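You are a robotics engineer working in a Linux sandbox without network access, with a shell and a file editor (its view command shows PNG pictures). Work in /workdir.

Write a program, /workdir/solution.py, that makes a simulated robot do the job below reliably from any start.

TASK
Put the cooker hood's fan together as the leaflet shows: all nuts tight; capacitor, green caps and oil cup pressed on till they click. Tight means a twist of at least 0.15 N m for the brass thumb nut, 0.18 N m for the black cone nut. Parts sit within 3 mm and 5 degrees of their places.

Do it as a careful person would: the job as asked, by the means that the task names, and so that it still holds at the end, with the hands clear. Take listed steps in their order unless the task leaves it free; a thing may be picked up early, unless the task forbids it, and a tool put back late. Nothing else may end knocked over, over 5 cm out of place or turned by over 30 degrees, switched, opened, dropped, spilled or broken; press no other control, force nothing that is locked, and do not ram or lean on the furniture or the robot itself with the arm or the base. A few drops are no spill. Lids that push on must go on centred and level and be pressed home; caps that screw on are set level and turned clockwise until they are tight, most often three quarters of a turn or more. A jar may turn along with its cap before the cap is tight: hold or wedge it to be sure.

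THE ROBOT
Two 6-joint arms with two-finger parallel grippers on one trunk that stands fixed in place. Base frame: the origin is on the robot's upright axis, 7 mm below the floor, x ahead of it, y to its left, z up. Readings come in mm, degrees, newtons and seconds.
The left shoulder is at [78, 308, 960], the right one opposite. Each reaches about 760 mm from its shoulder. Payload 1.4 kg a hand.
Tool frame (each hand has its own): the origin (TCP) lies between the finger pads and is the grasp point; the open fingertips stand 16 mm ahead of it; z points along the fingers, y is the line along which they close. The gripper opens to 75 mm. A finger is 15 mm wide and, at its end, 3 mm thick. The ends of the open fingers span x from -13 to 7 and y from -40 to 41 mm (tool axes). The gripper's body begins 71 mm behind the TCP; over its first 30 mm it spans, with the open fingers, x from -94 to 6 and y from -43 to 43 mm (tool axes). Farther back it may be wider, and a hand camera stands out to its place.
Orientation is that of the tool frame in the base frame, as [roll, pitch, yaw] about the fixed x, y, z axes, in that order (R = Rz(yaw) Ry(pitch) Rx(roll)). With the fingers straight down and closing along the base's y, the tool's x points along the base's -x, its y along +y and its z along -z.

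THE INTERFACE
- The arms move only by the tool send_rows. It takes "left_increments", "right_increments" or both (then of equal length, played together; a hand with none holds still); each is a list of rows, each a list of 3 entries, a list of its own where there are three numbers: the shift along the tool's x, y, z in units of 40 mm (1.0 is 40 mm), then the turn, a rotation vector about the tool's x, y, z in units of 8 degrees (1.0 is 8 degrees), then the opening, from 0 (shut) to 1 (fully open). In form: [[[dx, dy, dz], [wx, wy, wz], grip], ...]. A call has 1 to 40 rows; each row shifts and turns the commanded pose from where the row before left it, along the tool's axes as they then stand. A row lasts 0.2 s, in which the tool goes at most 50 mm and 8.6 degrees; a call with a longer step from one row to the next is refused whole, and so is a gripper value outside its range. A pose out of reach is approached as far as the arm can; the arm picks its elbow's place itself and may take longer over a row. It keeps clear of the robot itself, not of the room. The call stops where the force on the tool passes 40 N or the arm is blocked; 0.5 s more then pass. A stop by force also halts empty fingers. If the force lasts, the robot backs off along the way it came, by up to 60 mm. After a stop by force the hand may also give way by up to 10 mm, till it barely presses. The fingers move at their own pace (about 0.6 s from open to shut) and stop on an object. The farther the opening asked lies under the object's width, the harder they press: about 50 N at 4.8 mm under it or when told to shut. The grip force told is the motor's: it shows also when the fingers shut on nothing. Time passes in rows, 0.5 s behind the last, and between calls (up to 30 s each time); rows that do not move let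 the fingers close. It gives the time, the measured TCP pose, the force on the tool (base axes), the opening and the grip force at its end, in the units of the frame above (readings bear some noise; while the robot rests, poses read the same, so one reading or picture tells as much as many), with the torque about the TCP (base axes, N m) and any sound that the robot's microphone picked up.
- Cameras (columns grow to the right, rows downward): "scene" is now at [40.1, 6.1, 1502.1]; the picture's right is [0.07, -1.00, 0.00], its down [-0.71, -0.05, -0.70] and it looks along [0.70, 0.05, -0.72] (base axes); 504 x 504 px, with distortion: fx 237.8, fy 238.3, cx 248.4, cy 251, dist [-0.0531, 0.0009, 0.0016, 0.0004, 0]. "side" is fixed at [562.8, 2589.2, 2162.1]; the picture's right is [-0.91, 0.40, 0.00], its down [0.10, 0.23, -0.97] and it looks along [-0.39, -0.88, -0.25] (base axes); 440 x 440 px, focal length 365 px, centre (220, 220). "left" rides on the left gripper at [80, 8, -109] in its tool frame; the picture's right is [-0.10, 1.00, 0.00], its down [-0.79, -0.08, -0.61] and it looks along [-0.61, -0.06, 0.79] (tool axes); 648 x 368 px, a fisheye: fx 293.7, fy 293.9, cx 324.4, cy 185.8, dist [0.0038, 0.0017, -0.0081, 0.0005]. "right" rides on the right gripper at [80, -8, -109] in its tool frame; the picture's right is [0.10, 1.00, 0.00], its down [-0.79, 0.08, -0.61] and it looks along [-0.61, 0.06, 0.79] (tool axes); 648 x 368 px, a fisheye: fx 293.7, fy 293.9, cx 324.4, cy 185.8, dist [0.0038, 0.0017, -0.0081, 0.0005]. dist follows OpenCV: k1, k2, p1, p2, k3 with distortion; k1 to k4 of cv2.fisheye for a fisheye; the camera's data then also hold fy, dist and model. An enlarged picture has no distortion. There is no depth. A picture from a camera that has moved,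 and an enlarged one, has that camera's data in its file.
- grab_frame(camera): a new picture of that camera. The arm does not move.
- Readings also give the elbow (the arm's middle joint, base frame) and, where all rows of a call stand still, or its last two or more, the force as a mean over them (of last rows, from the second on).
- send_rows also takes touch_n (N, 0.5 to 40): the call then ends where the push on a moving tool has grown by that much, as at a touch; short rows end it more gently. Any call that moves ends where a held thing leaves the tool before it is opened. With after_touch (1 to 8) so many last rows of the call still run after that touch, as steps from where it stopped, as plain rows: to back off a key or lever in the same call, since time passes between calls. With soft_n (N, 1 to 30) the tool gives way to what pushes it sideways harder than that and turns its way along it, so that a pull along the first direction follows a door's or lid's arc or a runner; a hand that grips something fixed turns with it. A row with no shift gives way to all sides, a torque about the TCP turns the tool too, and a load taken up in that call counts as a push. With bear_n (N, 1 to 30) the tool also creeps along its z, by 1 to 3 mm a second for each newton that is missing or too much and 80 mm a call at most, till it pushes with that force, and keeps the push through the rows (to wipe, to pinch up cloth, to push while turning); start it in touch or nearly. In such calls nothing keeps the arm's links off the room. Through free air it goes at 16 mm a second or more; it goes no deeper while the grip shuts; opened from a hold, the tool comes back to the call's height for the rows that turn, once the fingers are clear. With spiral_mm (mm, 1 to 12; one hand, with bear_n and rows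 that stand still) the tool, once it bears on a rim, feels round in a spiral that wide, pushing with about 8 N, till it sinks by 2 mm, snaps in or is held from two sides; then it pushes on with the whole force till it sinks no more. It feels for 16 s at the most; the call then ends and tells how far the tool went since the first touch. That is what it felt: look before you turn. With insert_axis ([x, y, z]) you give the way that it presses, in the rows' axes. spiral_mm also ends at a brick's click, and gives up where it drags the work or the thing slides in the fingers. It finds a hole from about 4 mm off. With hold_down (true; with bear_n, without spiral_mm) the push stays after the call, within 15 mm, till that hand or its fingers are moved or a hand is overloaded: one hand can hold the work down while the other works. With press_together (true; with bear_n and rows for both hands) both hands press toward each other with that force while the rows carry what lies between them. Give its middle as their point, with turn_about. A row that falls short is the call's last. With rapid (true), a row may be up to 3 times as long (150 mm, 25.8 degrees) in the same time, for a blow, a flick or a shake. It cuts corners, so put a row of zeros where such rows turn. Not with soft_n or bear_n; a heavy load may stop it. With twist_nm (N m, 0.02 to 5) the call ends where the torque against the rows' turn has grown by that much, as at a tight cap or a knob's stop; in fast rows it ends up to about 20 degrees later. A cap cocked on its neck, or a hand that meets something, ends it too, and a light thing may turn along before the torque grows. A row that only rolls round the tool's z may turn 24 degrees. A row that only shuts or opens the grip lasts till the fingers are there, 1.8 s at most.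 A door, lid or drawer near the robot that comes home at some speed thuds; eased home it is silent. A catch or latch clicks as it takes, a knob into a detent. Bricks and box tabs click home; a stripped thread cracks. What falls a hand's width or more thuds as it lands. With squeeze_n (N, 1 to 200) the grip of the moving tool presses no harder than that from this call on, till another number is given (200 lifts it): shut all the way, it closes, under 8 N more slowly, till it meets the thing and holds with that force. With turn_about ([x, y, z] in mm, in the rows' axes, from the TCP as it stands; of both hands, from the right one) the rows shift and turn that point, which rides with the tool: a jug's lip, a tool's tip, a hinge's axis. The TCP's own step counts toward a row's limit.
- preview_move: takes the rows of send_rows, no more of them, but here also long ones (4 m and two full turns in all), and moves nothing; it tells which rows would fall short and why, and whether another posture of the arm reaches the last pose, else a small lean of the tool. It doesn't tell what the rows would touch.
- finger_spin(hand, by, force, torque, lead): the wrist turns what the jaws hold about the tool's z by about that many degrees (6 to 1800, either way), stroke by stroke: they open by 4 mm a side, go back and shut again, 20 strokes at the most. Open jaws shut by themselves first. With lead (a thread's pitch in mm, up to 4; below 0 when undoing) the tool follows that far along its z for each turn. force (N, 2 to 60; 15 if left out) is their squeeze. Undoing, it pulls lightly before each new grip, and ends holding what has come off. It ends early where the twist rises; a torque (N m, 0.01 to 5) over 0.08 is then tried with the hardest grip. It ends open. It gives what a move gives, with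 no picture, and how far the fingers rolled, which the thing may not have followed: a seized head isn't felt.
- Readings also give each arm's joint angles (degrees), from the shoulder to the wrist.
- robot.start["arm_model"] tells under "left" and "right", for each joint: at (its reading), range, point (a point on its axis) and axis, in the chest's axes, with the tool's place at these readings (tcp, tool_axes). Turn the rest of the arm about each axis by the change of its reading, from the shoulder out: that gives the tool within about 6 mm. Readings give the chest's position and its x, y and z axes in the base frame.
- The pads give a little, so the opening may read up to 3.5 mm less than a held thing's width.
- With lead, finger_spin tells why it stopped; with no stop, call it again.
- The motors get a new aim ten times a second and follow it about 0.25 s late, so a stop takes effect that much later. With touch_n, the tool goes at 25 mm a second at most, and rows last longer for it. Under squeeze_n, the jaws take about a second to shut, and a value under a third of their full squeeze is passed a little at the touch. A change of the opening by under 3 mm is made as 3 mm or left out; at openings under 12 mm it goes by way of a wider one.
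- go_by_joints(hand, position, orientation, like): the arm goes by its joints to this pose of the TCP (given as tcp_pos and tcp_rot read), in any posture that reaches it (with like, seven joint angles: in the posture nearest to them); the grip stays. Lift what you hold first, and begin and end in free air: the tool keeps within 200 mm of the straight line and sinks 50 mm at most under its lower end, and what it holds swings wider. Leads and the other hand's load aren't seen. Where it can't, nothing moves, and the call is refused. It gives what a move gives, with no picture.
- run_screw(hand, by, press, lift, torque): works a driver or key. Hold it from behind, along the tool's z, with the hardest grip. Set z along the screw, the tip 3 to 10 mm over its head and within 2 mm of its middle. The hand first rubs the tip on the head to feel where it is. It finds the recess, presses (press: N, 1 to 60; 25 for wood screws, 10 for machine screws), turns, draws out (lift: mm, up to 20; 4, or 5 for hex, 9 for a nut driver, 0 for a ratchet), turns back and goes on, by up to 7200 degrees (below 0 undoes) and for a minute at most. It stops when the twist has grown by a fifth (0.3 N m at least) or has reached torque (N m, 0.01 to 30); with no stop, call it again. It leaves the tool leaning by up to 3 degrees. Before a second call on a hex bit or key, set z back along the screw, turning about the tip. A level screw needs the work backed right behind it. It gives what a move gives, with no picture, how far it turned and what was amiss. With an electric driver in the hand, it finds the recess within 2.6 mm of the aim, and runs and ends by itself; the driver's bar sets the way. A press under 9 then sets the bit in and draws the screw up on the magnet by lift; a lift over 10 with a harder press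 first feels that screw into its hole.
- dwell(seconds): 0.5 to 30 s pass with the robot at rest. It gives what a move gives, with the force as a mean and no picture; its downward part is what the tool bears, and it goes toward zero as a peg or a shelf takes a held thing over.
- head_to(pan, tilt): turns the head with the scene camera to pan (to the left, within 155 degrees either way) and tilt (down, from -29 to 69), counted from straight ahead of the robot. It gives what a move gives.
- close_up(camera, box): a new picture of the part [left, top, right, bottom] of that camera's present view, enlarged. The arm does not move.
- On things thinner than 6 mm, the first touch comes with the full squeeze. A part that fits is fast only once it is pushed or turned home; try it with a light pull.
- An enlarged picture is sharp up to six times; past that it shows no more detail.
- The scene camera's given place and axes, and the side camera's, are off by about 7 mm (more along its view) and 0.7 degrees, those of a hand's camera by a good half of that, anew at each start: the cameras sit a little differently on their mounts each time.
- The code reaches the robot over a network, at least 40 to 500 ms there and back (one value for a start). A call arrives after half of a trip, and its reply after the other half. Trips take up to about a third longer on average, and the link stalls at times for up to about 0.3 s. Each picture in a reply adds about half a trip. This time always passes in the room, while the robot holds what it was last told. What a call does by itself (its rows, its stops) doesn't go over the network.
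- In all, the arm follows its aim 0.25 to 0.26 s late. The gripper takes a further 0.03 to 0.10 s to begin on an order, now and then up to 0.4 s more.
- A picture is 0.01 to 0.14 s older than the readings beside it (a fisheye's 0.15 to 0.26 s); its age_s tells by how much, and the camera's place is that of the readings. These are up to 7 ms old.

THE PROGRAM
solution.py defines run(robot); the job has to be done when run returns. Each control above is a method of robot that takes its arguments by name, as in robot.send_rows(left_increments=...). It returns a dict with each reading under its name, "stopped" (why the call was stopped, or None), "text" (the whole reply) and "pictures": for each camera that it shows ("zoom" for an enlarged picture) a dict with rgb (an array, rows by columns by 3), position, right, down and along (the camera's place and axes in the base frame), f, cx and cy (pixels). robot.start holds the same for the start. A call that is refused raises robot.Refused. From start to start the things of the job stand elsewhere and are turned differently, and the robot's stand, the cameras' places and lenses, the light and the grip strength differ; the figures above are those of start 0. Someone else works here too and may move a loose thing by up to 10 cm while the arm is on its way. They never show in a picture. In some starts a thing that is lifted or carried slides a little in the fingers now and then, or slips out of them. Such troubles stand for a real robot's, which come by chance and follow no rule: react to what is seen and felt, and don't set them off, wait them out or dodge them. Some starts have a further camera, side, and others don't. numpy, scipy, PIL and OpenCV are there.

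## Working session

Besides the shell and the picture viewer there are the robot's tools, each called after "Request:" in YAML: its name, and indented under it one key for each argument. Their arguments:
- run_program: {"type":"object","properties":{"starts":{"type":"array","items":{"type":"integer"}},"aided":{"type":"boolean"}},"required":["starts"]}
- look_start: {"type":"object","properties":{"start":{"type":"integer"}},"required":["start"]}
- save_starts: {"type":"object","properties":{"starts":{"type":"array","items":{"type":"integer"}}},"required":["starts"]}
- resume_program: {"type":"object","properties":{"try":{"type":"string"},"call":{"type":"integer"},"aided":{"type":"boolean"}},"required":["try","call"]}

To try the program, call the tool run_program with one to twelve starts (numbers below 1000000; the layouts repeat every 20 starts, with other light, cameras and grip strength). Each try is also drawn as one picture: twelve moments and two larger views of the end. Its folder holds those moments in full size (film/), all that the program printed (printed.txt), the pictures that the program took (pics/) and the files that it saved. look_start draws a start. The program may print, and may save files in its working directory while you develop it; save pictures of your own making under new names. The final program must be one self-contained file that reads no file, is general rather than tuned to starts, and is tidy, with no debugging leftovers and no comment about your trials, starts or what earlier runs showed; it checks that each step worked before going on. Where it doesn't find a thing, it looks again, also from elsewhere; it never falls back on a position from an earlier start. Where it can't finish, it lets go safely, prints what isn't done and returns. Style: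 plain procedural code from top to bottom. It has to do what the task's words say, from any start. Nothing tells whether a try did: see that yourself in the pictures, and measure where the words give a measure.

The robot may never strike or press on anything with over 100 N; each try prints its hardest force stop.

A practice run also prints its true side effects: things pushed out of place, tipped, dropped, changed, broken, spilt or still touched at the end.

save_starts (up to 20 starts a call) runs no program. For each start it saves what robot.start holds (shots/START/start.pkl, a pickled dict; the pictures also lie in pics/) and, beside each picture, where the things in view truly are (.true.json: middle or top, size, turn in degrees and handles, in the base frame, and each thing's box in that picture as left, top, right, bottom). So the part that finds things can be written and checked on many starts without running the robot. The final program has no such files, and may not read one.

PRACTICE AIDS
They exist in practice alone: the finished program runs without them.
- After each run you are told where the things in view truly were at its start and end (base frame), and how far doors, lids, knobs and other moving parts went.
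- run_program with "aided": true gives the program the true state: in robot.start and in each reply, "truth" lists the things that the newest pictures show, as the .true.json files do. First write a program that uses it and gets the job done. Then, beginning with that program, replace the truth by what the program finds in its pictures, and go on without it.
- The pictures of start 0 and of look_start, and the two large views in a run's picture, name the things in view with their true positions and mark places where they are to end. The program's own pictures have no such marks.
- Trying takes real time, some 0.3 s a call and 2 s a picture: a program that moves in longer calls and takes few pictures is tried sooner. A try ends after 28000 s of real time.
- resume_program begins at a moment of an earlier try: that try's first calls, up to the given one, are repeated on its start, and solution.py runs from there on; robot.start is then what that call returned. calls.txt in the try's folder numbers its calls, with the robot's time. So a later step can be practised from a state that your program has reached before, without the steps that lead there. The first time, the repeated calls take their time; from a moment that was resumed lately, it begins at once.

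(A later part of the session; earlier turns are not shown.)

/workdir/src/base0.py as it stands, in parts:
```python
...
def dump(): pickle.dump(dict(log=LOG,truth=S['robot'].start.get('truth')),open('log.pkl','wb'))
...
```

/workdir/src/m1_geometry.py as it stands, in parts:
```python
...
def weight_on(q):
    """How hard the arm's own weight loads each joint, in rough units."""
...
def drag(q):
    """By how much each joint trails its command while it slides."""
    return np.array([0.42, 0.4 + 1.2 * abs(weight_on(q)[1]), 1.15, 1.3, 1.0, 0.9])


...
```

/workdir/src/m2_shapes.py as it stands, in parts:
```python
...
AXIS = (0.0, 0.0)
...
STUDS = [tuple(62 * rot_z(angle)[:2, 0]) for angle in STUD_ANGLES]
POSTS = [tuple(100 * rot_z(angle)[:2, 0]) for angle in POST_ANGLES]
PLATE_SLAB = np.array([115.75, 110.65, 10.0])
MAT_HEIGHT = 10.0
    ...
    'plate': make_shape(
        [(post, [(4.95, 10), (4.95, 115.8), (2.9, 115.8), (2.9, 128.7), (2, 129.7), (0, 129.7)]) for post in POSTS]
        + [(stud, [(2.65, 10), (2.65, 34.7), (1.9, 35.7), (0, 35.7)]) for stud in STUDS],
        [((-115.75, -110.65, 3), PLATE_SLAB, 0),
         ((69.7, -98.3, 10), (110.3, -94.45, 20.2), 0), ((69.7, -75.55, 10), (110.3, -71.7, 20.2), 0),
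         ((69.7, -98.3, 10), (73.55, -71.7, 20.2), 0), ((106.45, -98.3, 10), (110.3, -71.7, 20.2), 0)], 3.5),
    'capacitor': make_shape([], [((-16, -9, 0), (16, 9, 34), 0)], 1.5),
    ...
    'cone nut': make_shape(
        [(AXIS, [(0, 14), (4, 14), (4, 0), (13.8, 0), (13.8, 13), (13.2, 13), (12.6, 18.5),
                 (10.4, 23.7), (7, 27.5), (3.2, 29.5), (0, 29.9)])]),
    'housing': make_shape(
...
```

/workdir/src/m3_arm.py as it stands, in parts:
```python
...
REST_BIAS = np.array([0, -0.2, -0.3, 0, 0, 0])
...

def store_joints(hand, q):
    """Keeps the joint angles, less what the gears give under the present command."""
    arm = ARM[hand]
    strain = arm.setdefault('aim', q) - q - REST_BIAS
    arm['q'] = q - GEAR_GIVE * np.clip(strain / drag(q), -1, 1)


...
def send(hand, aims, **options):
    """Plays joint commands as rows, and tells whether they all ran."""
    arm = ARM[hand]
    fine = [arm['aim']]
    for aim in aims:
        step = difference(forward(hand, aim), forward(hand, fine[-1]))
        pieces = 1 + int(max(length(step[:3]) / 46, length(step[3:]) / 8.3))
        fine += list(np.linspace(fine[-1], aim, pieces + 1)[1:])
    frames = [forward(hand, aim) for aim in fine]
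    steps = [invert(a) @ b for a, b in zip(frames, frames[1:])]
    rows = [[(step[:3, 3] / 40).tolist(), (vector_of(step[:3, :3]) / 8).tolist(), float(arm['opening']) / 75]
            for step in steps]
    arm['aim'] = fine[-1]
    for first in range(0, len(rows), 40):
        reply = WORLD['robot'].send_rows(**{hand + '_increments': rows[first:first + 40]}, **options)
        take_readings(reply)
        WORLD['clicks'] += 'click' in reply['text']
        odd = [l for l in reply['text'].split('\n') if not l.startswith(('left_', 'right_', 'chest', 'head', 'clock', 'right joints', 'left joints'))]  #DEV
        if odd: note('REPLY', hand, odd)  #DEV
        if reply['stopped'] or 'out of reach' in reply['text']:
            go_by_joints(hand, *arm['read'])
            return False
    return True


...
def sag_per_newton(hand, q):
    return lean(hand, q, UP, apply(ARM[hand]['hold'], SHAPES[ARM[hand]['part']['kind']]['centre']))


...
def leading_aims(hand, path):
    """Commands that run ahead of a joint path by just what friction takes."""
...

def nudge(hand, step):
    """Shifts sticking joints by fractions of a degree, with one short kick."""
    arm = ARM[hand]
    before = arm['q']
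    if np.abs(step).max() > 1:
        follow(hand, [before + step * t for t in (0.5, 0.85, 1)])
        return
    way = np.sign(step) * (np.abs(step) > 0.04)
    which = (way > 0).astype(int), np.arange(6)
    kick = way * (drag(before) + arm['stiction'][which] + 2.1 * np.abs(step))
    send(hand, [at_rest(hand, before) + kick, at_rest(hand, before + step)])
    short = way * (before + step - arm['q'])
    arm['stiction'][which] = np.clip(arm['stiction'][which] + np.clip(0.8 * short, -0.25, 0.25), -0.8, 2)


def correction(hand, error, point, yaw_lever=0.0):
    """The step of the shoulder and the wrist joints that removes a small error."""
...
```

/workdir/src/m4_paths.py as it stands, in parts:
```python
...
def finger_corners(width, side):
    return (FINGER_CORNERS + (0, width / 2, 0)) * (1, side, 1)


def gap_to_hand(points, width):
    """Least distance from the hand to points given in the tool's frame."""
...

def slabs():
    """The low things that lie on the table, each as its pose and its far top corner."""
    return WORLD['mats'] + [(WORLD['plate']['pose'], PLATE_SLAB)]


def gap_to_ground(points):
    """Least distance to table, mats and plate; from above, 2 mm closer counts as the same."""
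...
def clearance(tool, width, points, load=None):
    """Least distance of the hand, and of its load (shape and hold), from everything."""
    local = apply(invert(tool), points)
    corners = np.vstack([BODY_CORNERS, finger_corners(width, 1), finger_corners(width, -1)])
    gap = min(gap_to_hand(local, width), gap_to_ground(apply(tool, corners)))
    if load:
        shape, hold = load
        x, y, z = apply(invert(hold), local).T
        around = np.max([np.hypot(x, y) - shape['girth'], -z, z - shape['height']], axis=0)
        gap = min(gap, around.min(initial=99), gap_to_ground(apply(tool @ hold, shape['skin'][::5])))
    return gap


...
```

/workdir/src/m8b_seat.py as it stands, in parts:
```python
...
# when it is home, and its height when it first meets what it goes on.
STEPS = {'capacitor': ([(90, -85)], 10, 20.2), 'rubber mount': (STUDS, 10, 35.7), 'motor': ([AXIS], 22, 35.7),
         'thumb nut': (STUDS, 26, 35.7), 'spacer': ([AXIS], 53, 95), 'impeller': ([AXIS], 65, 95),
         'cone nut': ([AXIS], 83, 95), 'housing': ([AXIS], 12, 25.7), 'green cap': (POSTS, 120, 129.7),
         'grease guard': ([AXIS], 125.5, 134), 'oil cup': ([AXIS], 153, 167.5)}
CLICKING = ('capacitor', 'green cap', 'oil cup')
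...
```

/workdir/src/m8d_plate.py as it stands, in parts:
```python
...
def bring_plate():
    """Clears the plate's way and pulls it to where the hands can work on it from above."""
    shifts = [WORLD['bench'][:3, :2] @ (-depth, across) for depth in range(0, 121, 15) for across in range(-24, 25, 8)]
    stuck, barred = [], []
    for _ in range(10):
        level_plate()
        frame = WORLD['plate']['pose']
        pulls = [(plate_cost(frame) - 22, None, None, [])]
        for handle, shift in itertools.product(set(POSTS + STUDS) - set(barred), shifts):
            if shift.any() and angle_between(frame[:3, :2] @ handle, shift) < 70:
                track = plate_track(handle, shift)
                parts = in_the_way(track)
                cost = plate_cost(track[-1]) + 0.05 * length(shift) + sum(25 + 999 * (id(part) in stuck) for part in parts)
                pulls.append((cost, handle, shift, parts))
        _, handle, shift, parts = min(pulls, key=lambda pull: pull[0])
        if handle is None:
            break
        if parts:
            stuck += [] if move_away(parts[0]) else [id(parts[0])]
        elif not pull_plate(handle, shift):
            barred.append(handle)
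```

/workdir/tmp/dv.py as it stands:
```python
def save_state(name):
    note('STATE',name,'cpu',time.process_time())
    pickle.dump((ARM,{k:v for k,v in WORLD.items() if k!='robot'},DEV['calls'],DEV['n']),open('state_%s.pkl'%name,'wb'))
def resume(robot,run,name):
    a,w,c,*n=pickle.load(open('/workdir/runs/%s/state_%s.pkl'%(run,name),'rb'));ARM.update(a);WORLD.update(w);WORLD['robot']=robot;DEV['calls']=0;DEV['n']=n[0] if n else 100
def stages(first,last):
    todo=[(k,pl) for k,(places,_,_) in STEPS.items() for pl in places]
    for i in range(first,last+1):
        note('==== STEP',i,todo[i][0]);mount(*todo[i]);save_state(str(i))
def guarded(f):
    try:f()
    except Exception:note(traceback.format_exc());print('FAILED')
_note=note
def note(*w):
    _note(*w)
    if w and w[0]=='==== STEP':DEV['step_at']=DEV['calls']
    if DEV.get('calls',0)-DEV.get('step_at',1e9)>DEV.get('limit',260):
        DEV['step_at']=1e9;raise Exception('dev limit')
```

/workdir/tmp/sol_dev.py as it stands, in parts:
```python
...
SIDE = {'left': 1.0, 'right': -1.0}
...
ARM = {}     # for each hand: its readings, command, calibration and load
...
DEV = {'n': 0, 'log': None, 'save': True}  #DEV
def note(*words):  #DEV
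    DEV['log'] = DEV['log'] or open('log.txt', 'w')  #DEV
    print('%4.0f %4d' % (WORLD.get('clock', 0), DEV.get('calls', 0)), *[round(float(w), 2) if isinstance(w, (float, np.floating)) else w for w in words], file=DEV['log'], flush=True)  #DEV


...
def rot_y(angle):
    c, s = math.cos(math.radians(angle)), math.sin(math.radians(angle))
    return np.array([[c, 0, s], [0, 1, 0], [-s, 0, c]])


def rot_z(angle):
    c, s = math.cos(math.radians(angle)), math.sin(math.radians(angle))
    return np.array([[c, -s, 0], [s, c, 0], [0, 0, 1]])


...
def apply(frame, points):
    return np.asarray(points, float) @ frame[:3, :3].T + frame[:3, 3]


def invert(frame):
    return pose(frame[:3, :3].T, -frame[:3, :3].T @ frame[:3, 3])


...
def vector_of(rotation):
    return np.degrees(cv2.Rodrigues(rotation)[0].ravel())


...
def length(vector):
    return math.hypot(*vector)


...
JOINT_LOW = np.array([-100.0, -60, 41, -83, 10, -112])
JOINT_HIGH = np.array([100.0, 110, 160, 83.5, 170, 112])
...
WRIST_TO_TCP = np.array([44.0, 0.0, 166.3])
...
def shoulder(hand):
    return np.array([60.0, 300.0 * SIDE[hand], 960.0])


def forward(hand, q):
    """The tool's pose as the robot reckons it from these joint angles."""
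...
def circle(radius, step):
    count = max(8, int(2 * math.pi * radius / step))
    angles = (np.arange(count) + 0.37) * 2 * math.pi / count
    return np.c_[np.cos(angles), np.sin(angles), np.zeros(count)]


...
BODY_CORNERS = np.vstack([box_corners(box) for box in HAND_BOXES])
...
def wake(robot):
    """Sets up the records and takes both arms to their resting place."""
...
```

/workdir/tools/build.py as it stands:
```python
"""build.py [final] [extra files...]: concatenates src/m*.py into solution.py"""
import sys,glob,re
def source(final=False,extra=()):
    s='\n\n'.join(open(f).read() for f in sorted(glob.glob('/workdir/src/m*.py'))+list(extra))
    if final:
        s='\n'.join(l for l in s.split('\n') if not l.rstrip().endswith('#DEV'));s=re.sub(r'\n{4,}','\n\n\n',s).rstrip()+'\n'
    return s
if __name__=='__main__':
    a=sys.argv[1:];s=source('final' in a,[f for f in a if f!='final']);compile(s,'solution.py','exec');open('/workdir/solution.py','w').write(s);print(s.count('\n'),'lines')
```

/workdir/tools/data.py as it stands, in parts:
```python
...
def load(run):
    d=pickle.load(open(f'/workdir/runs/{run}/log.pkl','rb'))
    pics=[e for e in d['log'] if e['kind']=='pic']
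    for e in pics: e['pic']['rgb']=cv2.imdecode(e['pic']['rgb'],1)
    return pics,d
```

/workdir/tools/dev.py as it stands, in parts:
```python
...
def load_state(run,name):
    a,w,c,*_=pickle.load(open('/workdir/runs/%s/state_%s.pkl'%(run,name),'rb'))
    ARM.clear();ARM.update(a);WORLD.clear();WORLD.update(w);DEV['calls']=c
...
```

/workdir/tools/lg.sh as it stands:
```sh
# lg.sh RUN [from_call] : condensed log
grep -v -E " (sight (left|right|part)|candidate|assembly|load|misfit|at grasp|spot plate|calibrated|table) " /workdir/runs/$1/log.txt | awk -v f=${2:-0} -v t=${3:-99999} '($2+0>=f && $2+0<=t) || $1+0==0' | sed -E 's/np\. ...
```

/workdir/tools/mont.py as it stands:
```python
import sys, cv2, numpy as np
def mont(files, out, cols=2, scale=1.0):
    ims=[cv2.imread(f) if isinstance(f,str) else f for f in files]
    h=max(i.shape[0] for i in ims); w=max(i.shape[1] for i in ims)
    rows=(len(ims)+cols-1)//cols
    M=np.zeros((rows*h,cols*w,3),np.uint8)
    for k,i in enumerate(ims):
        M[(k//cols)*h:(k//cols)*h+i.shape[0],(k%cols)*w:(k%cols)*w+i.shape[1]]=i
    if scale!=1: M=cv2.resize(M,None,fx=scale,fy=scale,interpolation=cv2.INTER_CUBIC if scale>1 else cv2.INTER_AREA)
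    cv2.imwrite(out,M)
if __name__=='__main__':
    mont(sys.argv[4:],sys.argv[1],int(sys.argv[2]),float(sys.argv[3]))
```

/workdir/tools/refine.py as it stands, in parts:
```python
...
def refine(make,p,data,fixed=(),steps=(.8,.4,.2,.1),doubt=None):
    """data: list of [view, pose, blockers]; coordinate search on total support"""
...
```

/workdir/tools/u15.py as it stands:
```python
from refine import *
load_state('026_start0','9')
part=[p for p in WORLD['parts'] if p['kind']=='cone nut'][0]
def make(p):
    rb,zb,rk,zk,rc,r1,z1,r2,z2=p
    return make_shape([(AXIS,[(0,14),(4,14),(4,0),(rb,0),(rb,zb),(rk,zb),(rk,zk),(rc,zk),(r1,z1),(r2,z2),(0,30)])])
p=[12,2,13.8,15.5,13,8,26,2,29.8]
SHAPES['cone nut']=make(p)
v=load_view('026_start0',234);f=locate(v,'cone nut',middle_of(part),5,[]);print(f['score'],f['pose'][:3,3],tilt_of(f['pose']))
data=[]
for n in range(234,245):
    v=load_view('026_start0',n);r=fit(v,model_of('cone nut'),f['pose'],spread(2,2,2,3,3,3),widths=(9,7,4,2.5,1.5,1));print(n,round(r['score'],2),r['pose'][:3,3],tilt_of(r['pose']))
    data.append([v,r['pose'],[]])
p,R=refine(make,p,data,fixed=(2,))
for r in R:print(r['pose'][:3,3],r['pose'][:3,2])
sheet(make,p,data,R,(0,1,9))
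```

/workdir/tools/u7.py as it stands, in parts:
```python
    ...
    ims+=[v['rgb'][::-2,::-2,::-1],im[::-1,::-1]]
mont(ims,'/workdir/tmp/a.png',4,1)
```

```bash
cd /workdir
cat > tools/u16.py <<'EOF'
from dev import *
load_state('026_start3','plate')
v=pickle.load(open('/workdir/runs/026_start3/view046.pkl','rb'));print(v['hand'],v['q'],ARM['left']['q'])
T=forward('left',v['q']);print(T);print(apply(T,BODY_CORNERS[:16]));print(apply(T,-WRIST_TO_TCP))
EOF
cd tools; python3 u16.py; grep -n -i "body\|lean\|touch" ../runs/026_start3/printed.txt | head
```

```text
left [ 52.13  14.17 147.36 -29.73  96.08  12.78] [ 52.08  12.18 148.31 -28.8   96.03  12.8 ]
[[ -0.56   0.63   0.54 293.29]
 [  0.36   0.77  -0.52  12.97]
 [ -0.74  -0.1   -0.66 810.41]
 [  0.     0.     0.     1.  ]]
[[ 263.48   -3.18  954.29]
 [ 283.42  -22.43  929.77]
 [ 319.98   66.34  945.65]
 [ 339.92   47.09  921.13]
 [ 205.05   34.7   877.05]
 [ 224.99   15.45  852.53]
 [ 261.55  104.22  868.41]
 [ 281.49   84.98  843.89]
 [ 199.87   68.99 1014.92]
 [ 261.29    9.69  939.38]
 [ 243.81  123.07 1008.21]
 [ 305.23   63.77  932.66]
 [ 160.54   94.49  962.93]
 [ 221.96   35.19  887.39]
 [ 204.48  148.56  956.22]
 [ 265.9    89.27  880.67]]
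[228.41  83.45 953.3 ]
```

View /workdir/start0/pics/000_side.png

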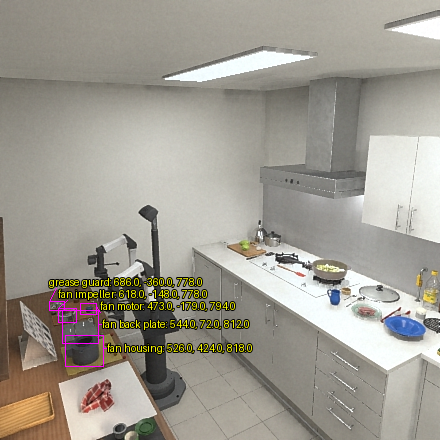

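```bash
cd /workdir && cat > tmp/x.py <<'EOF'
def run(robot):
    def f():
        wake(robot);rng=np.random.default_rng(0);out=[]
        for hand in SIDE:
            n=0
            while n<130:
                q=rng.uniform(JOINT_LOW,JOINT_HIGH);T=forward(hand,q)
                if not (740<T[2,3]<1050 and T[0,3]>120 and T[2,2]<-.3 and apply(T,BODY_CORNERS)[:,0].min()<170 and SIDE[hand]*T[1,3]>-60):continue
                n+=1
                Q=np.linspace(ARM[hand]['aim'],q,41);F=[forward(hand,a) for a in Q]
                rows=[[(s[:3,3]/40).tolist(),(vector_of(s[:3,:3])/8).tolist(),1.0] for s in [invert(a)@b for a,b in zip(F,F[1:])]]
                out.append((hand,Q,robot.preview_move(**{hand+'_increments':rows})['text']))
        pickle.dump(out,open('pv.pkl','wb'))
    guarded(f)
EOF
python3 tools/build.py tmp/dv.py tmp/x.py
```

```text
2186 lines
```

Request:
run_program:
  starts: [0]

```text
start 0: the program ran to its end; ended at 85 s after 266 calls; force stops 0; side effects: none; picture: runs/027_start0/film.png
truly, at the start (base frame, mm): fan back plate middle [544.0, 72.0, 812.0], turned -88.0 degrees; fan motor middle [473.0, -179.0, 794.0], turned -84.0 degrees; rubber mount middle [342.0, 222.0, 753.0], turned -1.0 degrees; rubber mount middle [308.0, 516.0, 753.0], turned 102.0 degrees; rubber mount middle [396.0, 344.0, 763.0], turned 98.0 degrees; white shaft spacer middle [420.0, -320.0, 763.0], turned -28.0 degrees; fan impeller middle [618.0, -148.0, 778.0], turned 107.0 degrees; fan housing middle [526.0, 424.0, 818.0], turned -84.0 degrees; grease guard middle [686.0, -360.0, 778.0], turned -135.0 degrees; brass thumb nut middle [357.0, 481.0, 766.0], turned -172.0 degrees; brass thumb nut middle [444.0, 562.0, 756.0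], turned -107.0 degrees; brass thumb nut middle [380.0, 442.0, 766.0], turned 92.0 degrees; black cone nut middle [416.0, -430.0, 767.0], turned -109.0 degrees; green push cap middle [408.0, 195.0, 755.0], turned 5.0 degrees; green push cap middle [638.0, 298.0, 766.0], turned -145.0 degrees; green push cap middle [320.0, 377.0, 756.0], turned 121.0 degrees
truly, at the end (base frame, mm): fan back plate middle [544.0, 72.0, 812.0], turned -88.0 degrees; fan motor middle [473.0, -179.0, 794.0], turned -84.0 degrees; rubber mount middle [342.0, 222.0, 753.0], turned -1.0 degrees; rubber mount middle [308.0, 516.0, 753.0], turned 102.0 degrees; rubber mount middle [396.0, 344.0, 763.0], turned 98.0 degrees; white shaft spacer middle [420.0, -320.0, 763.0], turned -28.0 degrees; fan impeller middle [618.0, -148.0, 778.0], turned 107.0 degrees; fan housing middle [526.0, 424.0, 818.0], turned -84.0 degrees; grease guard middle [686.0, -360.0, 778.0], turned -135.0 degrees; brass thumb nut middle [357.0, 481.0, 766.0], turned -172.0 degrees; brass thumb nut middle [444.0, 562.0, 756.0], turned -107.0 degrees; brass thumb nut middle [380.0, 442.0, 766.0], turned 92.0 degrees; black cone nut middle [416.0, -430.0, 767.0], turned -109.0 degrees; green push cap middle [408.0, 195.0, 755.0], turned 5.0 degrees; green push cap middle [638.0, 298.0, 766.0], turned -145.0 degrees; green push cap middle [320.0, 377.0, 756.0], turned 121.0 degrees
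```

```bash
cd /workdir && cat > tools/u16.py <<'EOF'
from dev import *
import re,collections
out=pickle.load(open('/workdir/runs/027_start0/pv.pkl','rb'))
print(collections.Counter(re.sub(r'[-\d.]+','#',t)[:150] for _,_,t in out).most_common(8))
EOF
cd tools; python3 u16.py
```

```text
[('every row is in reach', 180), ("left hand would fall short: row #, #, #, # (row #: the arm would meet the robot's body; short by # mm and # degrees; no clear posture reaches the last", 8), ("left hand would fall short: row #, #, #, #, #, # (row #: the arm would meet the robot's body; short by # mm and # degrees; no clear posture reaches th", 6), ("left hand would fall short: row #, # (row #: the arm would meet the robot's body; short by # mm and # degrees; no clear posture reaches the last pose ", 5), ("right hand would fall short: row #, #, #, # (row #: the arm would meet the robot's body; short by # mm and # degrees; no clear posture reaches the las", 5), ("left hand would fall short: row #, #, #, #, #, #, #, #, # (row #: the arm would meet the robot's body; short by # mm and # degrees; no clear posture r", 4), ("left hand would fall short: row #, #, #, #, #, #, #, #, #, #, # (row #: the arm would meet the robot's body; short by # mm and # degrees; no clear pos", 4), ("right hand would fall short: row #, #, #, #, # (row #: the arm would meet the robot's body; short by # mm and # degrees; no clear posture reaches the ", 4)]
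```

```bash
cd /workdir && cat > tools/u16.py <<'EOF'
from dev import *
import re,collections
import matplotlib
EOF
cat > tools/u16.py <<'EOF'
from dev import *
import re,collections
out=pickle.load(open('/workdir/runs/027_start0/pv.pkl','rb'))
print(collections.Counter(tuple(set(re.findall(r'row \d+: ([^;]+);',t))) for _,_,t in out))
good=[];bad=[]
for h,Q,t in out:
    m=re.search(r'short: row (\d+)',t);k=int(m[1]) if m else 41
    good+=[(h,q) for q in Q[:k]]
    if m and 'body' in t:bad.append((h,Q[k]))
pickle.dump((good,bad),open('/workdir/tmp/body.pkl','wb'))
im=np.full((700,1400,3),255,np.uint8)
for L,c,r in ((good,(200,200,200),1),(bad,(0,0,255),3)):
    for h,q in L:
        p=apply(forward(h,q),-WRIST_TO_TCP);p[1]*=SIDE[h]
        cv2.circle(im,(int(p[1])+50,600-int(p[0]*1.5)),r,c,-1);cv2.circle(im,(800+int(p[0]*1.5),1400-int(p[2])),r,c,-1)
for k in range(0,700,100):cv2.putText(im,str(k),(k+50,680),0,.5,0);cv2.putText(im,str(k),(0,600-int(k*1.5)),0,.5,0);cv2.putText(im,str(k),(800+int(k*1.5),680),0,.5,0);cv2.putText(im,str(k+800),(720,600-k),0,.5,0)
cv2.imwrite('/tmp/a.png',im)
EOF
cd tools; python3 u16.py
```

```text
Counter({(): 180, ("the arm would meet the robot's body",): 80})
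```

View /tmp/a.png

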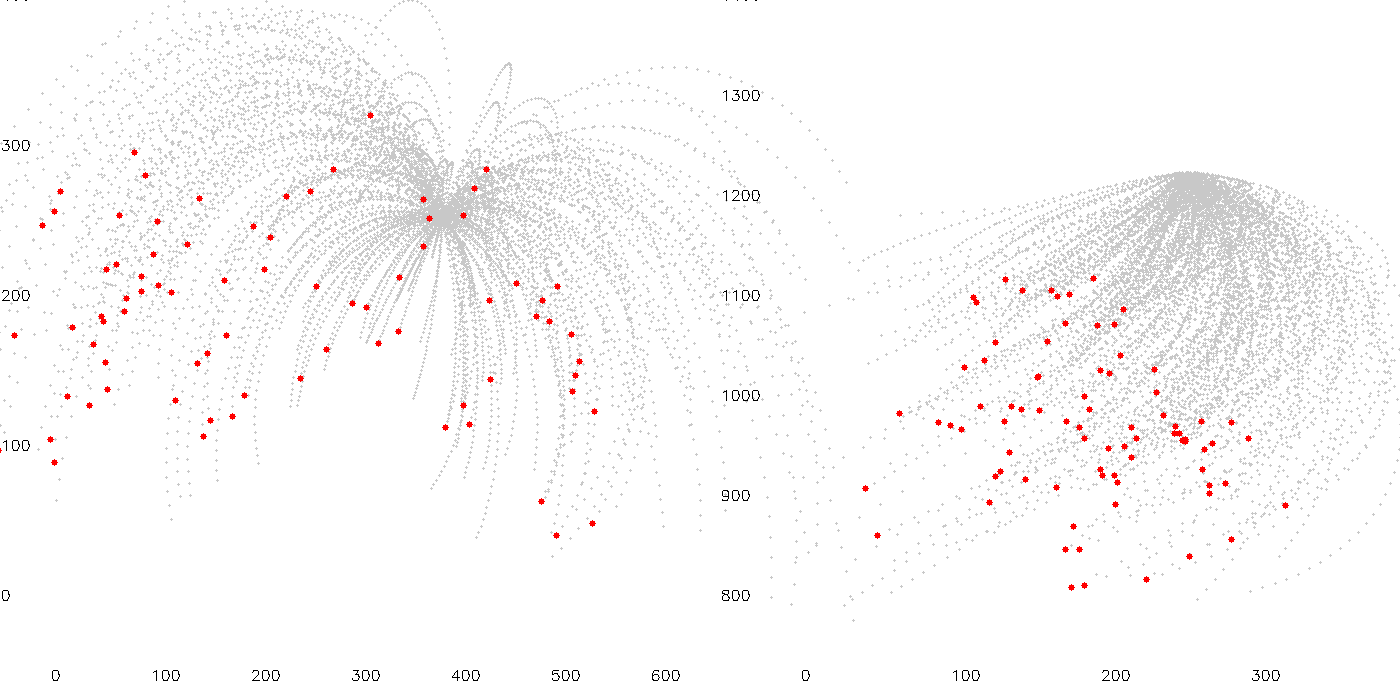

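```bash
cd /workdir && cat > tools/u16.py <<'EOF'
from dev import *
good,bad=pickle.load(open('/workdir/tmp/body.pkl','rb'))
def feat(h,q):
    T=forward(h,q);C=apply(T,np.vstack([BODY_CORNERS,(0,40,16),(0,-40,16)]));w=apply(T,-WRIST_TO_TCP)
    return [q[1],q[2],q[3],q[4],length(w-shoulder(h)),np.linalg.norm(C-shoulder(h),axis=1).min(),np.hypot(C[:,0],C[:,1]).min(),C[:,0].min()]
B=np.array([feat(*b) for b in bad]);G=np.array([feat(*g) for g in good])
print(np.sort(B[:,1]).round())
print(B[B[:,1]<146][np.argsort(B[B[:,1]<146][:,1])].round().astype(int))
for a in (142,144,146,148,150,152,154):print(a,(G[:,1]>a).sum())
EOF
cd tools; python3 u16.py
```

```text
[ 80.  86.  92.  99. 105. 109. 113. 114. 115. 116. 118. 119. 122. 123. 123. 124. 125. 126. 127. 127. 128. 129. 130. 131. 131. 132. 132. 133. 133. 133. 134. 134. 134. 134. 135. 135. 135. 136. 137. 137. 137. 137. 138.
 138. 139. 139. 139. 139. 140. 140. 141. 141. 141. 141. 141. 141. 142. 142. 143. 143. 143. 143. 143. 143. 144. 144. 145. 145. 145. 146. 146. 146. 146. 146. 148. 148. 150. 152. 152. 152.]
[[ 70  80  72 148 419 300 140 119]
 [ 45  86  71 116 405 273 162 136]
 [ 62  92  77 104 375 218 172 145]
 [ 47  99  66  80 363 251 175 170]
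 [ 31 105  49  80 362 207 162 159]
 [ 49 109  28 137 373 241 122 116]
 [ 32 113  74  74 303 154 165 104]
 [ 39 114  66 124 306 201 167 132]
 [ 28 115  78 115 293 161  90  88]
 [ 25 116  21 143 355 312  45  38]
 [ 25 118  40  49 322 281 161 160]
 [ 49 119  56 145 297 240 128 119]
 [ 24 122  58 108 285 212  93  81]
 [ 40 123  63 122 272 112 344 165]
 [ 19 123  41 120 298 252  49  36]
 [ 20 124  37 149 304 164  41  40]
 [ 19 125  78  63 252 112 399  35]
 [ 32 126  46 133 283 130 112  99]
 [ 42 127  41 125 283 201 471 125]
 [ 29 127  61 111 259 101 254 132]
 [  5 128  45 112 272 226  42  37]
 [ 28 129  49 128 267 207 148 139]
 [ 36 130  57 127 252 131 180 165]
 [ 14 131  53  67 251 121 394 132]
 [ 19 131  45 108 260 189 176 163]
 [ 32 132  42  50 260 165 418  20]
 [ 14 132  16  75 293 247 153 149]
 [ -2 133  80  84 216  67 191  92]
 [ 21 133  58  55 237 168 423  75]
 [ 24 133  39  66 258 103 388 122]
 [ 13 134  60 114 229 122 363 152]
 [ 48 134 -14 149 315 207 130 127]
 [  4 134  46  68 246 190 122 120]
 [ 26 134  44  42 246  93 385  81]
 [ 16 135  42 110 248 137 352 161]
 [-36 135  65 125 212  55 284  63]
 [ 23 135  46  64 240  97 392  59]
 [-10 136  79 105 203  73 167 113]
 [ 11 137  45  73 237 147 433  40]
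 [  2 137  48  73 231  86 362 134]
 [-33 137  76  95 195  76 243 100]
 [ -3 137  21  78 264 134 154  90]
 [-30 138  78  64 192  70 300   0]
 [-22 138  63 105 207  56 203  72]
 [-22 139  73 105 193  78 195  86]
 [-37 139  81  63 182  65 339 -13]
 [ 16 139  50 123 219  58 287 112]
 [-43 139  51  86 208  47 165  32]
 [-42 140  71  81 186  77 248 117]
 [ -8 140  54  76 210  69 373  53]
 [-10 141  54 107 204  83 375  76]
 [  5 141  41 127 222 119 402 108]
 [ 10 141   0  95 273 184 189 136]
 [-47 141  66 103 182  51 240  40]
 [-32 141  45 112 210  56 314  93]
 [-42 141  64 152 185  62 301 109]
 [ 39 142 -56 133 315 248 120 117]
 [ 24 142  42  26 213 164 461 -19]
 [ 11 143  29 109 230 178 177 151]
 [  3 143  52 103 200  62 212  82]
 [ -9 143  59 126 192  54 149  34]
 [-30 143  66  91 180  83 301 107]
 [  7 143  40 101 213  58 264  98]
 [ 21 143  33 133 221 105 266 117]
 [-24 144  77  54 165  80 328  67]
 [  1 144   0 124 258 196  87  62]
 [ 19 145  22  68 229 195 441 153]
 [  7 145  23  59 227 153 407 127]
 [  3 145  -9 126 264 191 142 124]
 [  6 146  33 111 211 171 405 151]
 [ 50 146 -55 153 295 231 192 168]
 [ 18 146  47 151 192 150 119  64]]
142 431
144 330
146 242
148 171
150 116
152 68
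154 39
```

```bash
cd /workdir && cat > tools/u16.py <<'EOF'
from dev import *
good,bad=pickle.load(open('/workdir/tmp/body.pkl','rb'))
bad.append(('left',np.array([52.08,12.18,148.31,-28.8,96.03,12.8])))
good=good[::2]
for name,PT in (('corners',BODY_CORNERS),('axis',np.array([(-44,0,-200),(-44,0,-150),(-44,0,-90),(0,0,0)])),('axis2',np.array([(-44,0,-166),(-44,0,-90)])),('body',BODY_CORNERS[:16])):
    P=lambda L:np.array([apply(forward(h,q),PT)*(1,SIDE[h],1) for h,q in L])
    B,G=P(bad),P(good);res=[]
    for x0,z0,zs in itertools.product((0,30,60),(800,830,860,890),(860,890,920,950)):
        def F(X):return np.stack([np.hypot(X[...,0],X[...,1]).min(1),np.sqrt((X[...,0]-x0)**2+(X[...,2]-z0)**2+np.maximum(X[...,1]-300,0)**2).min(1),np.linalg.norm(X-(60,300,zs),axis=2).min(1)],1)
        b,g=F(B),F(G)
        for r1 in range(100,280,10):
            for r3 in range(100,280,10):
                rest=(b[:,0]>r1)&(b[:,2]>r3);r2=b[rest,1].max(initial=0)
                res.append((((g[:,0]<r1)|(g[:,1]<r2)|(g[:,2]<r3)).sum(),x0,z0,zs,r1,round(r2),r3))
    print(name,len(G),sorted(res)[:3],sorted(r for r in res if r[5]==0)[:1],sorted(r for r in res if r[6]==100)[:1])
EOF
cd tools; python3 u16.py
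```

```text
corners 5040 [(np.int64(493), 30, 800, 920, 100, 206, 110), (np.int64(498), 30, 800, 920, 110, 206, 110), (np.int64(504), 30, 800, 920, 120, 206, 110)] [(np.int64(942), 0, 800, 860, 190, 0, 190)] [(np.int64(540), 30, 800, 950, 100, 206, 100)]
axis 5040 [(np.int64(739), 0, 800, 860, 100, 289, 100), (np.int64(739), 0, 800, 860, 100, 289, 110), (np.int64(739), 0, 800, 860, 100, 289, 120)] [(np.int64(1175), 0, 800, 860, 270, 0, 240)] [(np.int64(739), 0, 800, 860, 100, 289, 100)]
axis2 5040 [(np.int64(526), 30, 800, 890, 100, 273, 240), (np.int64(527), 30, 800, 890, 110, 273, 240), (np.int64(527), 30, 800, 890, 120, 273, 240)] [] [(np.int64(697), 0, 860, 860, 100, 302, 100)]
body 5040 [(np.int64(651), 30, 800, 890, 100, 208, 190), (np.int64(655), 30, 800, 890, 110, 208, 190), (np.int64(660), 30, 800, 890, 120, 208, 190)] [(np.int64(876), 0, 800, 860, 220, 0, 210)] [(np.int64(808), 0, 890, 860, 100, 234, 100)]
```

```bash
cd /workdir && cat > tools/u16.py <<'EOF'
from dev import *
from scipy.optimize import differential_evolution
good,bad=pickle.load(open('/workdir/tmp/body.pkl','rb'))
bad.append(('left',np.array([52.08,12.18,148.31,-28.8,96.03,12.8])))
def pts(h,q):
    T=forward(h,q);w=apply(T,-WRIST_TO_TCP);j4=w+rot_z(-SIDE[h]*q[0])@rot_y(q[1]+q[2]+q[3]-180)[:,2]*74
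    return np.vstack([j4,w,apply(T,[(-44,0,-90),(0,0,0),(88,0,-120)])])*(1,SIDE[h],1)
B=np.array([pts(*b) for b in bad]);G=np.array([pts(*g) for g in good])
def margin(X,p):
    xb,zb,xs,zs,r0,r1,r2,r3,r4,dt,ds=p
    bar=np.sqrt((X[...,0]-xb)**2+(X[...,2]-zb)**2+np.maximum(X[...,1]-300,0)**2)
    trunk=np.hypot(X[...,0],X[...,1])-dt;sh=np.linalg.norm(X-(xs,300,zs),axis=2)-ds
    return (np.minimum(np.minimum(bar,trunk),sh)-(r0,r1,r2,r3,r4)).min(1)
Gs=G[G[:,:,0].min(1)<200][::2]
def cost(p):return np.abs(margin(B,p)).sum()+.3*np.maximum(-margin(Gs,p),0).sum()
r=differential_evolution(cost,[(-30,120),(750,980),(30,120),(800,1000)]+[(0,260)]*5+[(-100,100)]*2,maxiter=150,popsize=12,seed=1,tol=1e-4)
print(r.x.round(),r.fun);m=margin(B,r.x);print(np.sort(m).round());print(np.sort(margin(G,r.x))[:200:10].round())
for i in np.argsort(-m)[:8]:print(round(m[i]),bad[i][1].round(),B[i].round().ravel())
print(m[-1],B[-1].round())
EOF
cd tools; python3 u16.py
```

```text
[120. 816.  36. 818.  96.  43. 122.  72.  61. -73. 100.] 1203.562814247596
[-46. -37. -34. -29. -26. -24. -24. -22. -22. -20. -15. -15. -14. -13. -12. -12. -10.  -7.  -6.  -6.  -5.  -5.  -4.  -3.  -2.  -1.  -1.  -1.  -0.  -0.  -0.  -0.   0.   0.   0.   0.   0.   0.   1.   1.   2.   2.   2.
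   2.   3.   3.   4.   5.   5.   5.   6.   6.   7.   8.   9.   9.  10.  10.  11.  12.  12.  15.  15.  17.  17.  18.  18.  19.  19.  20.  20.  21.  26.  30.  31.  34.  35.  37.  37.  45.  58.]
[-39. -24. -17. -14. -10.  -7.  -6.  -4.  -1.  -1.   0.   2.   3.   5.   5.   7.   7.   8.   9.  10.]
58 [ -7. -36. 135.  65. 125.  16.] [ 175.  314. 1193.  196.  317. 1122.  208.  362. 1062.  185.  401.  972.   92.  300. 1030.]
45 [ 54. -43. 139.  51.  86.  11.] [ 114.  226. 1185.  137.  194. 1122.  156.  159. 1057.  150.  142.  959.   63.  248. 1016.]
37 [-20.   5. 141.  41. 127. -33.] [ 276.  377. 1053.  268.  374.  979.  246.  415.  919.  180.  469.  867.  136.  417.  999.]
37 [-62.  14. 131.  53.  67.  25.] [ 189.  542. 1049.  178.  521.  979.  193.  488.  912.  210.  410.  852.  183.  383.  996.]
35 [-31.  42. 127.  41. 125. -47.] [320. 456. 926. 288. 437. 862. 239. 458. 807. 153. 497. 774. 174. 492. 921.]
34 [-18. -32. 141.  45. 112.   8.] [ 186.  340. 1159.  216.  349. 1092.  235.  386. 1028.  224.  412.  932.  123.  320.  991.]
31 [-55.   2. 137.  48.  73.  19.] [ 195.  494. 1077.  190.  487. 1004.  203.  466.  932.  207.  401.  856.  162.  350.  988.]
30 [-30.  16. 135.  42. 110.  44.] [ 289.  433. 1030.  275.  424.  958.  248.  439.  888.  202.  414.  802.  215.  309.  906.]
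-2.7891722581722647 [[ 192.  131. 1007.]
 [ 226.   88.  958.]
 [ 267.   48.  907.]
 [ 290.   17.  815.]
 [ 176.  111.  829.]]
```

```bash
cd /workdir && cat > tools/u16.py <<'EOF'
from dev import *
from scipy.optimize import differential_evolution
good,bad=pickle.load(open('/workdir/tmp/body.pkl','rb'))
bad.append(('left',np.array([52.08,12.18,148.31,-28.8,96.03,12.8])))
PT=np.array([(-44,0,-166),(-44,0,-90),(88,0,-120)])
def pts(h,q):return apply(forward(h,q),PT)*(1,SIDE[h],1)
B=np.array([pts(*b) for b in bad]);G=np.array([pts(*g) for g in good])
def margin(X,p):
    xb,zb,yb,xs,zs,r0,r1,r2,dt,ds=p
    bar=np.linalg.norm(np.maximum(X-(xb,yb,zb),0),axis=2)
    trunk=np.hypot(X[...,0],X[...,1])-dt;d=X-(xs,300,zs);d[...,2]=np.maximum(d[...,2],0);sh=np.linalg.norm(d,axis=2)-ds
    return (np.minimum(np.minimum(bar,trunk),sh)-(r0,r1,r2)).min(1)
Gs=G[G[:,:,0].min(1)<260]
def cost(p):
    m=margin(B,p).max();return np.sqrt(np.maximum(m-margin(Gs,p),0)).sum()+abs(m)*.01
for seed in (1,2):
    r=differential_evolution(cost,[(0,180),(750,980),(250,450),(30,120),(850,1100)]+[(0,160)]*3+[(0,130)]*2,maxiter=200,popsize=10,seed=seed,tol=1e-4)
    m=margin(B,r.x);print(r.x.round(),r.fun,(margin(G,r.x)<m.max()).sum());print(np.sort(m).round()[::4],m[-1])
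EOF
cd tools; python3 u16.py
```

```text
[144. 855. 383.  61. 958.  50. 136.  68.   1.  26.] 1386.310360218981 374
[-88. -63. -56. -53. -52. -46. -41. -38. -33. -31. -28. -25. -19. -16. -15. -12. -11.  -9.  -7.  -6.  -6.] -35.81283297751868
[145. 856. 383.  65. 961.   8. 113.  45.   2.  22.] 1387.3134448297628 372
[-65. -40. -34. -31. -30. -24. -19. -15. -11.  -8.  -5.  -2.   4.   6.   8.  10.  11.  13.  16.  16.  16.] -13.345813297876425
```

```bash
cd /workdir && cat > tools/ed.py <<'EOF'
def sub(f,a,b,n=1):
    p='/workdir/src/'+f;s=open(p).read()
    assert s.count(a)>=1 and (n==0 or s.count(a)==n),(f,a,s.count(a))
    open(p,'w').write(s.replace(a,b))
def func(f,name,new):
    """replace a whole top-level function"""
    import re
    p='/workdir/src/'+f;s=open(p).read()
    m=re.search(r'^def %s\(.*?(?=^\S|\Z)'%name,s,re.S|re.M);assert m,name
    tail='\n\n\n' if m.end()<len(s) else '\n'
    open(p,'w').write(s[:m.start()]+(new.strip('\n')+tail if new else '')+s[m.end():])
EOF
cd tools && python3 - <<'EOF'
from ed import *
sub('m2_shapes.py',"PLATE_SLAB = np.array([115.75, 110.65, 10.0])","PLATE_SLAB = np.array([115.55, 110.6, 11.4])")
sub('m2_shapes.py',"""        [(post, [(4.95, 10), (4.95, 115.8), (2.9, 115.8), (2.9, 128.7), (2, 129.7), (0, 129.7)]) for post in POSTS]
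        + [(stud, [(2.65, 10), (2.65, 34.7), (1.9, 35.7), (0, 35.7)]) for stud in STUDS],
        [((-115.75, -110.65, 3), PLATE_SLAB, 0),
         ((69.7, -98.3, 10), (110.3, -94.45, 20.2), 0), ((69.7, -75.55, 10), (110.3, -71.7, 20.2), 0),
         ((69.7, -98.3, 10), (73.55, -71.7, 20.2), 0), ((106.45, -98.3, 10), (110.3, -71.7, 20.2), 0)], 3.5),""",
"""        [(post, [(4.95, 12), (4.95, 117.7), (2.9, 117.7), (2.9, 130.6), (2, 131.6), (0, 131.6)]) for post in POSTS]
        + [(stud, [(2.65, 12), (2.65, 36.6), (1.9, 37.6), (0, 37.6)]) for stud in STUDS],
        [((-115.55, -110.6, 4.8), PLATE_SLAB, 0),
         ((69.4, -98.5, 12.6), (110, -94.45, 22.5), 0), ((69.4, -75.55, 12.6), (110, -71.5, 22.5), 0),
         ((69.4, -98.5, 12.6), (73.35, -71.5, 22.5), 0), ((106.05, -98.5, 12.6), (110, -71.5, 22.5), 0)], 3.5),""")
sub('m2_shapes.py',"""        [(AXIS, [(0, 14), (4, 14), (4, 0), (13.8, 0), (13.8, 13), (13.2, 13), (12.6, 18.5),
                 (10.4, 23.7), (7, 27.5), (3.2, 29.5), (0, 29.9)])]),""",
"""        [(AXIS, [(0, 14), (4, 14), (4, 0), (13.8, 0.8), (13.8, 15)]),
         (AXIS, [(13.7, 15), (10.2, 23.7), (9.4, 24.8), (3.2, 29.5), (2.2, 29.9), (0, 29.9)])]),""")
sub('m8b_seat.py',"""STEPS = {'capacitor': ([(90, -85)], 10, 20.2), 'rubber mount': (STUDS, 10, 35.7), 'motor': ([AXIS], 22, 35.7),
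         'thumb nut': (STUDS, 26, 35.7), 'spacer': ([AXIS], 53, 95), 'impeller': ([AXIS], 65, 95),
         'cone nut': ([AXIS], 83, 95), 'housing': ([AXIS], 12, 25.7), 'green cap': (POSTS, 120, 129.7),
         'grease guard': ([AXIS], 125.5, 134), 'oil cup': ([AXIS], 153, 167.5)}""",
"""STEPS = {'capacitor': ([(89.7, -85)], 12, 22.5), 'rubber mount': (STUDS, 12, 37.6), 'motor': ([AXIS], 24, 37.6),
         'thumb nut': (STUDS, 28, 37.6), 'spacer': ([AXIS], 58, 97), 'impeller': ([AXIS], 70, 97),
         'cone nut': ([AXIS], 88, 97), 'housing': ([AXIS], 14, 27.6), 'green cap': (POSTS, 122, 131.6),
         'grease guard': ([AXIS], 127.5, 136), 'oil cup': ([AXIS], 155, 169.5)}""")
# body keep-out
sub('m4_paths.py',"def slabs():",'''def gap_to_robot(points):
    """Least distance to the room that the robot keeps free round its crossbar and its shoulders."""
    x, y, z = points[:, 0], np.abs(points[:, 1]) - 300, points[:, 2]
    crossbar = np.sqrt((x - 30) ** 2 + np.maximum(y, 0) ** 2 + (z - 800) ** 2).min() - 200
    return min(crossbar, np.sqrt((x - 60) ** 2 + y ** 2 + (z - 920) ** 2).min() - 110)


def slabs():''')
sub('m4_paths.py',"""    corners = np.vstack([BODY_CORNERS, finger_corners(width, 1), finger_corners(width, -1)])
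    gap = min(gap_to_hand(local, width), gap_to_ground(apply(tool, corners)))""","""    corners = apply(tool, np.vstack([BODY_CORNERS, finger_corners(width, 1), finger_corners(width, -1)]))
    gap = min(gap_to_hand(local, width), gap_to_ground(corners), gap_to_robot(corners))""")
# drag with load
func('m1_geometry.py','drag','')
sub('m3_arm.py',"def store_joints(hand, q):",'''def drag(hand, q):
    """By how much each joint trails its command while it slides."""
    return np.array([0.42, 0.4 + 1.2 * abs(weight_on(q)[1]), 1.15, 1.3, 1.0, 0.9]) + 0.2 * np.abs(load_sag(hand, q))


def store_joints(hand, q):''')
func('m3_arm.py','at_rest','''def load_sag(hand, q):
    part = ARM[hand]['part']
    return part['weight'] * sag_per_newton(hand, q) if part and 'weight' in part else 0


def at_rest(hand, q):
    """The command that holds the joints, and the load, at q without pulling them either way."""
    return q + REST_BIAS + load_sag(hand, q)''')
import re
for f in ('m3_arm.py','m8_handle.py','m8b_seat.py'):
    p='/workdir/src/'+f;s=open(p).read();s=re.sub(r"(?<!def )drag\((q|before|arm\['q'\])\)",r"drag(hand, \1)",s);open(p,'w').write(s)
func('m3_arm.py','nudge','''def nudge(hand, step):
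    """Shifts sticking joints by fractions of a degree, with one short kick. Slew and elbow keep their command."""
    arm = ARM[hand]
    before = arm['q']
    anchor = np.clip(arm['aim'] - at_rest(hand, before), -1, 1) * (1, 0, 1, 0, 0, 0)
    if np.abs(step).max() > 1:
        aims = leading_aims(hand, [before + step * t for t in (0.5, 0.85, 1, 1)])
        send(hand, [np.where(step, aim, at_rest(hand, before) + anchor) for aim in aims + [at_rest(hand, before + step)]])
        return
    way = np.sign(step) * (np.abs(step) > 0.04)
    which = (way > 0).astype(int), np.arange(6)
    kick = way * (drag(hand, before) + arm['stiction'][which] + 2.1 * np.abs(step))
    send(hand, [at_rest(hand, before) + anchor + kick, at_rest(hand, before + step) + anchor])
    short = way * (before + step - arm['q'])
    note('nudge', step, arm['q'] - before)  #DEV
    arm['stiction'][which] = np.clip(arm['stiction'][which] + np.clip(0.8 * short, -0.25, 0.25), -0.8, 2)''')
sub('m3_arm.py',"WORLD['clicks'] += 'click' in reply['text']","WORLD['clicks'] += 'click' in reply['text'] or 'snap' in reply['text']")
sub('m8d_plate.py',"if shift.any() and angle_between","if length(shift) > 25 and angle_between")
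EOF
cd ..; sed -i 's/|spot plate|/|spot plate|nudge|/' tools/lg.sh; cat tools/u10.py; grep -n "PLATE_SLAB\|< 5\]" src/m*.py
```

```text
"""dry run of the planner, no robot"""
from dev import *
import dev
def fake_pick(hand,part,grasp):
    tool=picking_pose(part['kind'],part['pose'],grasp);ARM[hand]['opening']=ARM[hand]['width']=open_width(part['kind'],grasp)
    ok=travel(hand,joints_for(hand,shifted(tool,28*UP)));ARM[hand].update(part=part,hold=invert(tool)@part['pose']);OUT.append('%s%s%s%s'%(hand[0],grasp[1],'e'*is_endwise(part['kind'],grasp),'' if ok else '!'));return True
def fake_set(hand,frame):
    ok=travel(hand,joints_for(hand,shifted(frame@invert(ARM[hand]['hold']),22*UP),-3));p=ARM[hand]['part'];ARM[hand]['part']=None
    t=round(tilt_of(frame)/90);R=(swing(frame[:3,2],UP*(1-t)) if t!=1 else swing(frame[:3,2],frame[:3,2]*(1,1,0)))@frame[:3,:3];c=SHAPES[p['kind']]['centre'];m=apply(frame,c)
    m[2]=levels_near(m,1)[0]+resting_height(p['kind'],R);p['pose']=pose(R,m-R@c);OUT.append('v%d%s'%(tilt_of(frame),'' if ok else '!'))
def fake_put(hand,seat):
    p=ARM[hand]['part'];q=joints_for(hand,over(seat,approach_height(p['kind'],seat))@invert(ARM[hand]['hold']),-3);ok=q is not None and travel(hand,q);ARM[hand]['part']=None;p['seat']=seat;p['home']=True;OUT.append(';' if ok else '!;');return True
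def fake_follow(hand,path):ARM[hand]['q']=path[-1];return True
def fake_pull(handle,shift):
    g=handle_grasp(handle,shift)
    if g is None:OUT.append('nopull');return False
    f=plate_track(handle,shift)[-1];OUT.append('PULL %s h%d t%d %s %.0f'%(g[0][0],apply(g[1],PAD)[2]-WORLD['table'],180-tilt_of(g[1]),shift[:2].round(),difference(f,WORLD['plate']['pose'])[5]));WORLD['plate']['pose']=f;return True
dev.pick=fake_pick;dev.set_down=fake_set;dev.put_on=fake_put;dev.follow=fake_follow;dev.inspect=lambda p:True;dev.pull_plate=fake_pull;dev.note=lambda *a:None
for s in map(int,sys.argv[1:]):
    load_state('023_start%d'%s,'stock');OUT=[];t=time.time()
    try:
        bring_plate()
        for k,(places,_,_) in ({} if os.environ.get('PULL') else STEPS).items():
            OUT.append(k.split()[-1][:5].upper())
            for pl in places:fetch_and_put_on(k,pl)
    except RuntimeError as e:OUT.append(str(e))
    print(s,WORLD['plate']['pose'][:2,3].round(),'%.0fs'%(time.time()-t),' '.join(OUT),flush=True)
src/m2_shapes.py:69:PLATE_SLAB = np.array([115.55, 110.6, 11.4])
src/m2_shapes.py:76:        [((-115.55, -110.6, 4.8), PLATE_SLAB, 0),
src/m4_paths.py:43:    return WORLD['mats'] + [(WORLD['plate']['pose'], PLATE_SLAB)]
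src/m6_calibrate.py:37:            guess = pose(rot_z(yaw + skew - angle), eye + (middle - eye) * scale - PLATE_SLAB[2] * UP)
src/m8_handle.py:248:            off_plate = np.abs(apply(invert(WORLD['plate']['pose']), spot)[:2]).max() > PLATE_SLAB[0]
src/m8d_plate.py:17:        return (np.abs(points) < PLATE_SLAB + margin)[:, :2].all(axis=1).any()
src/m8d_plate.py:25:    rim = apply(frame, skin[skin[:, 2] < 5])
```

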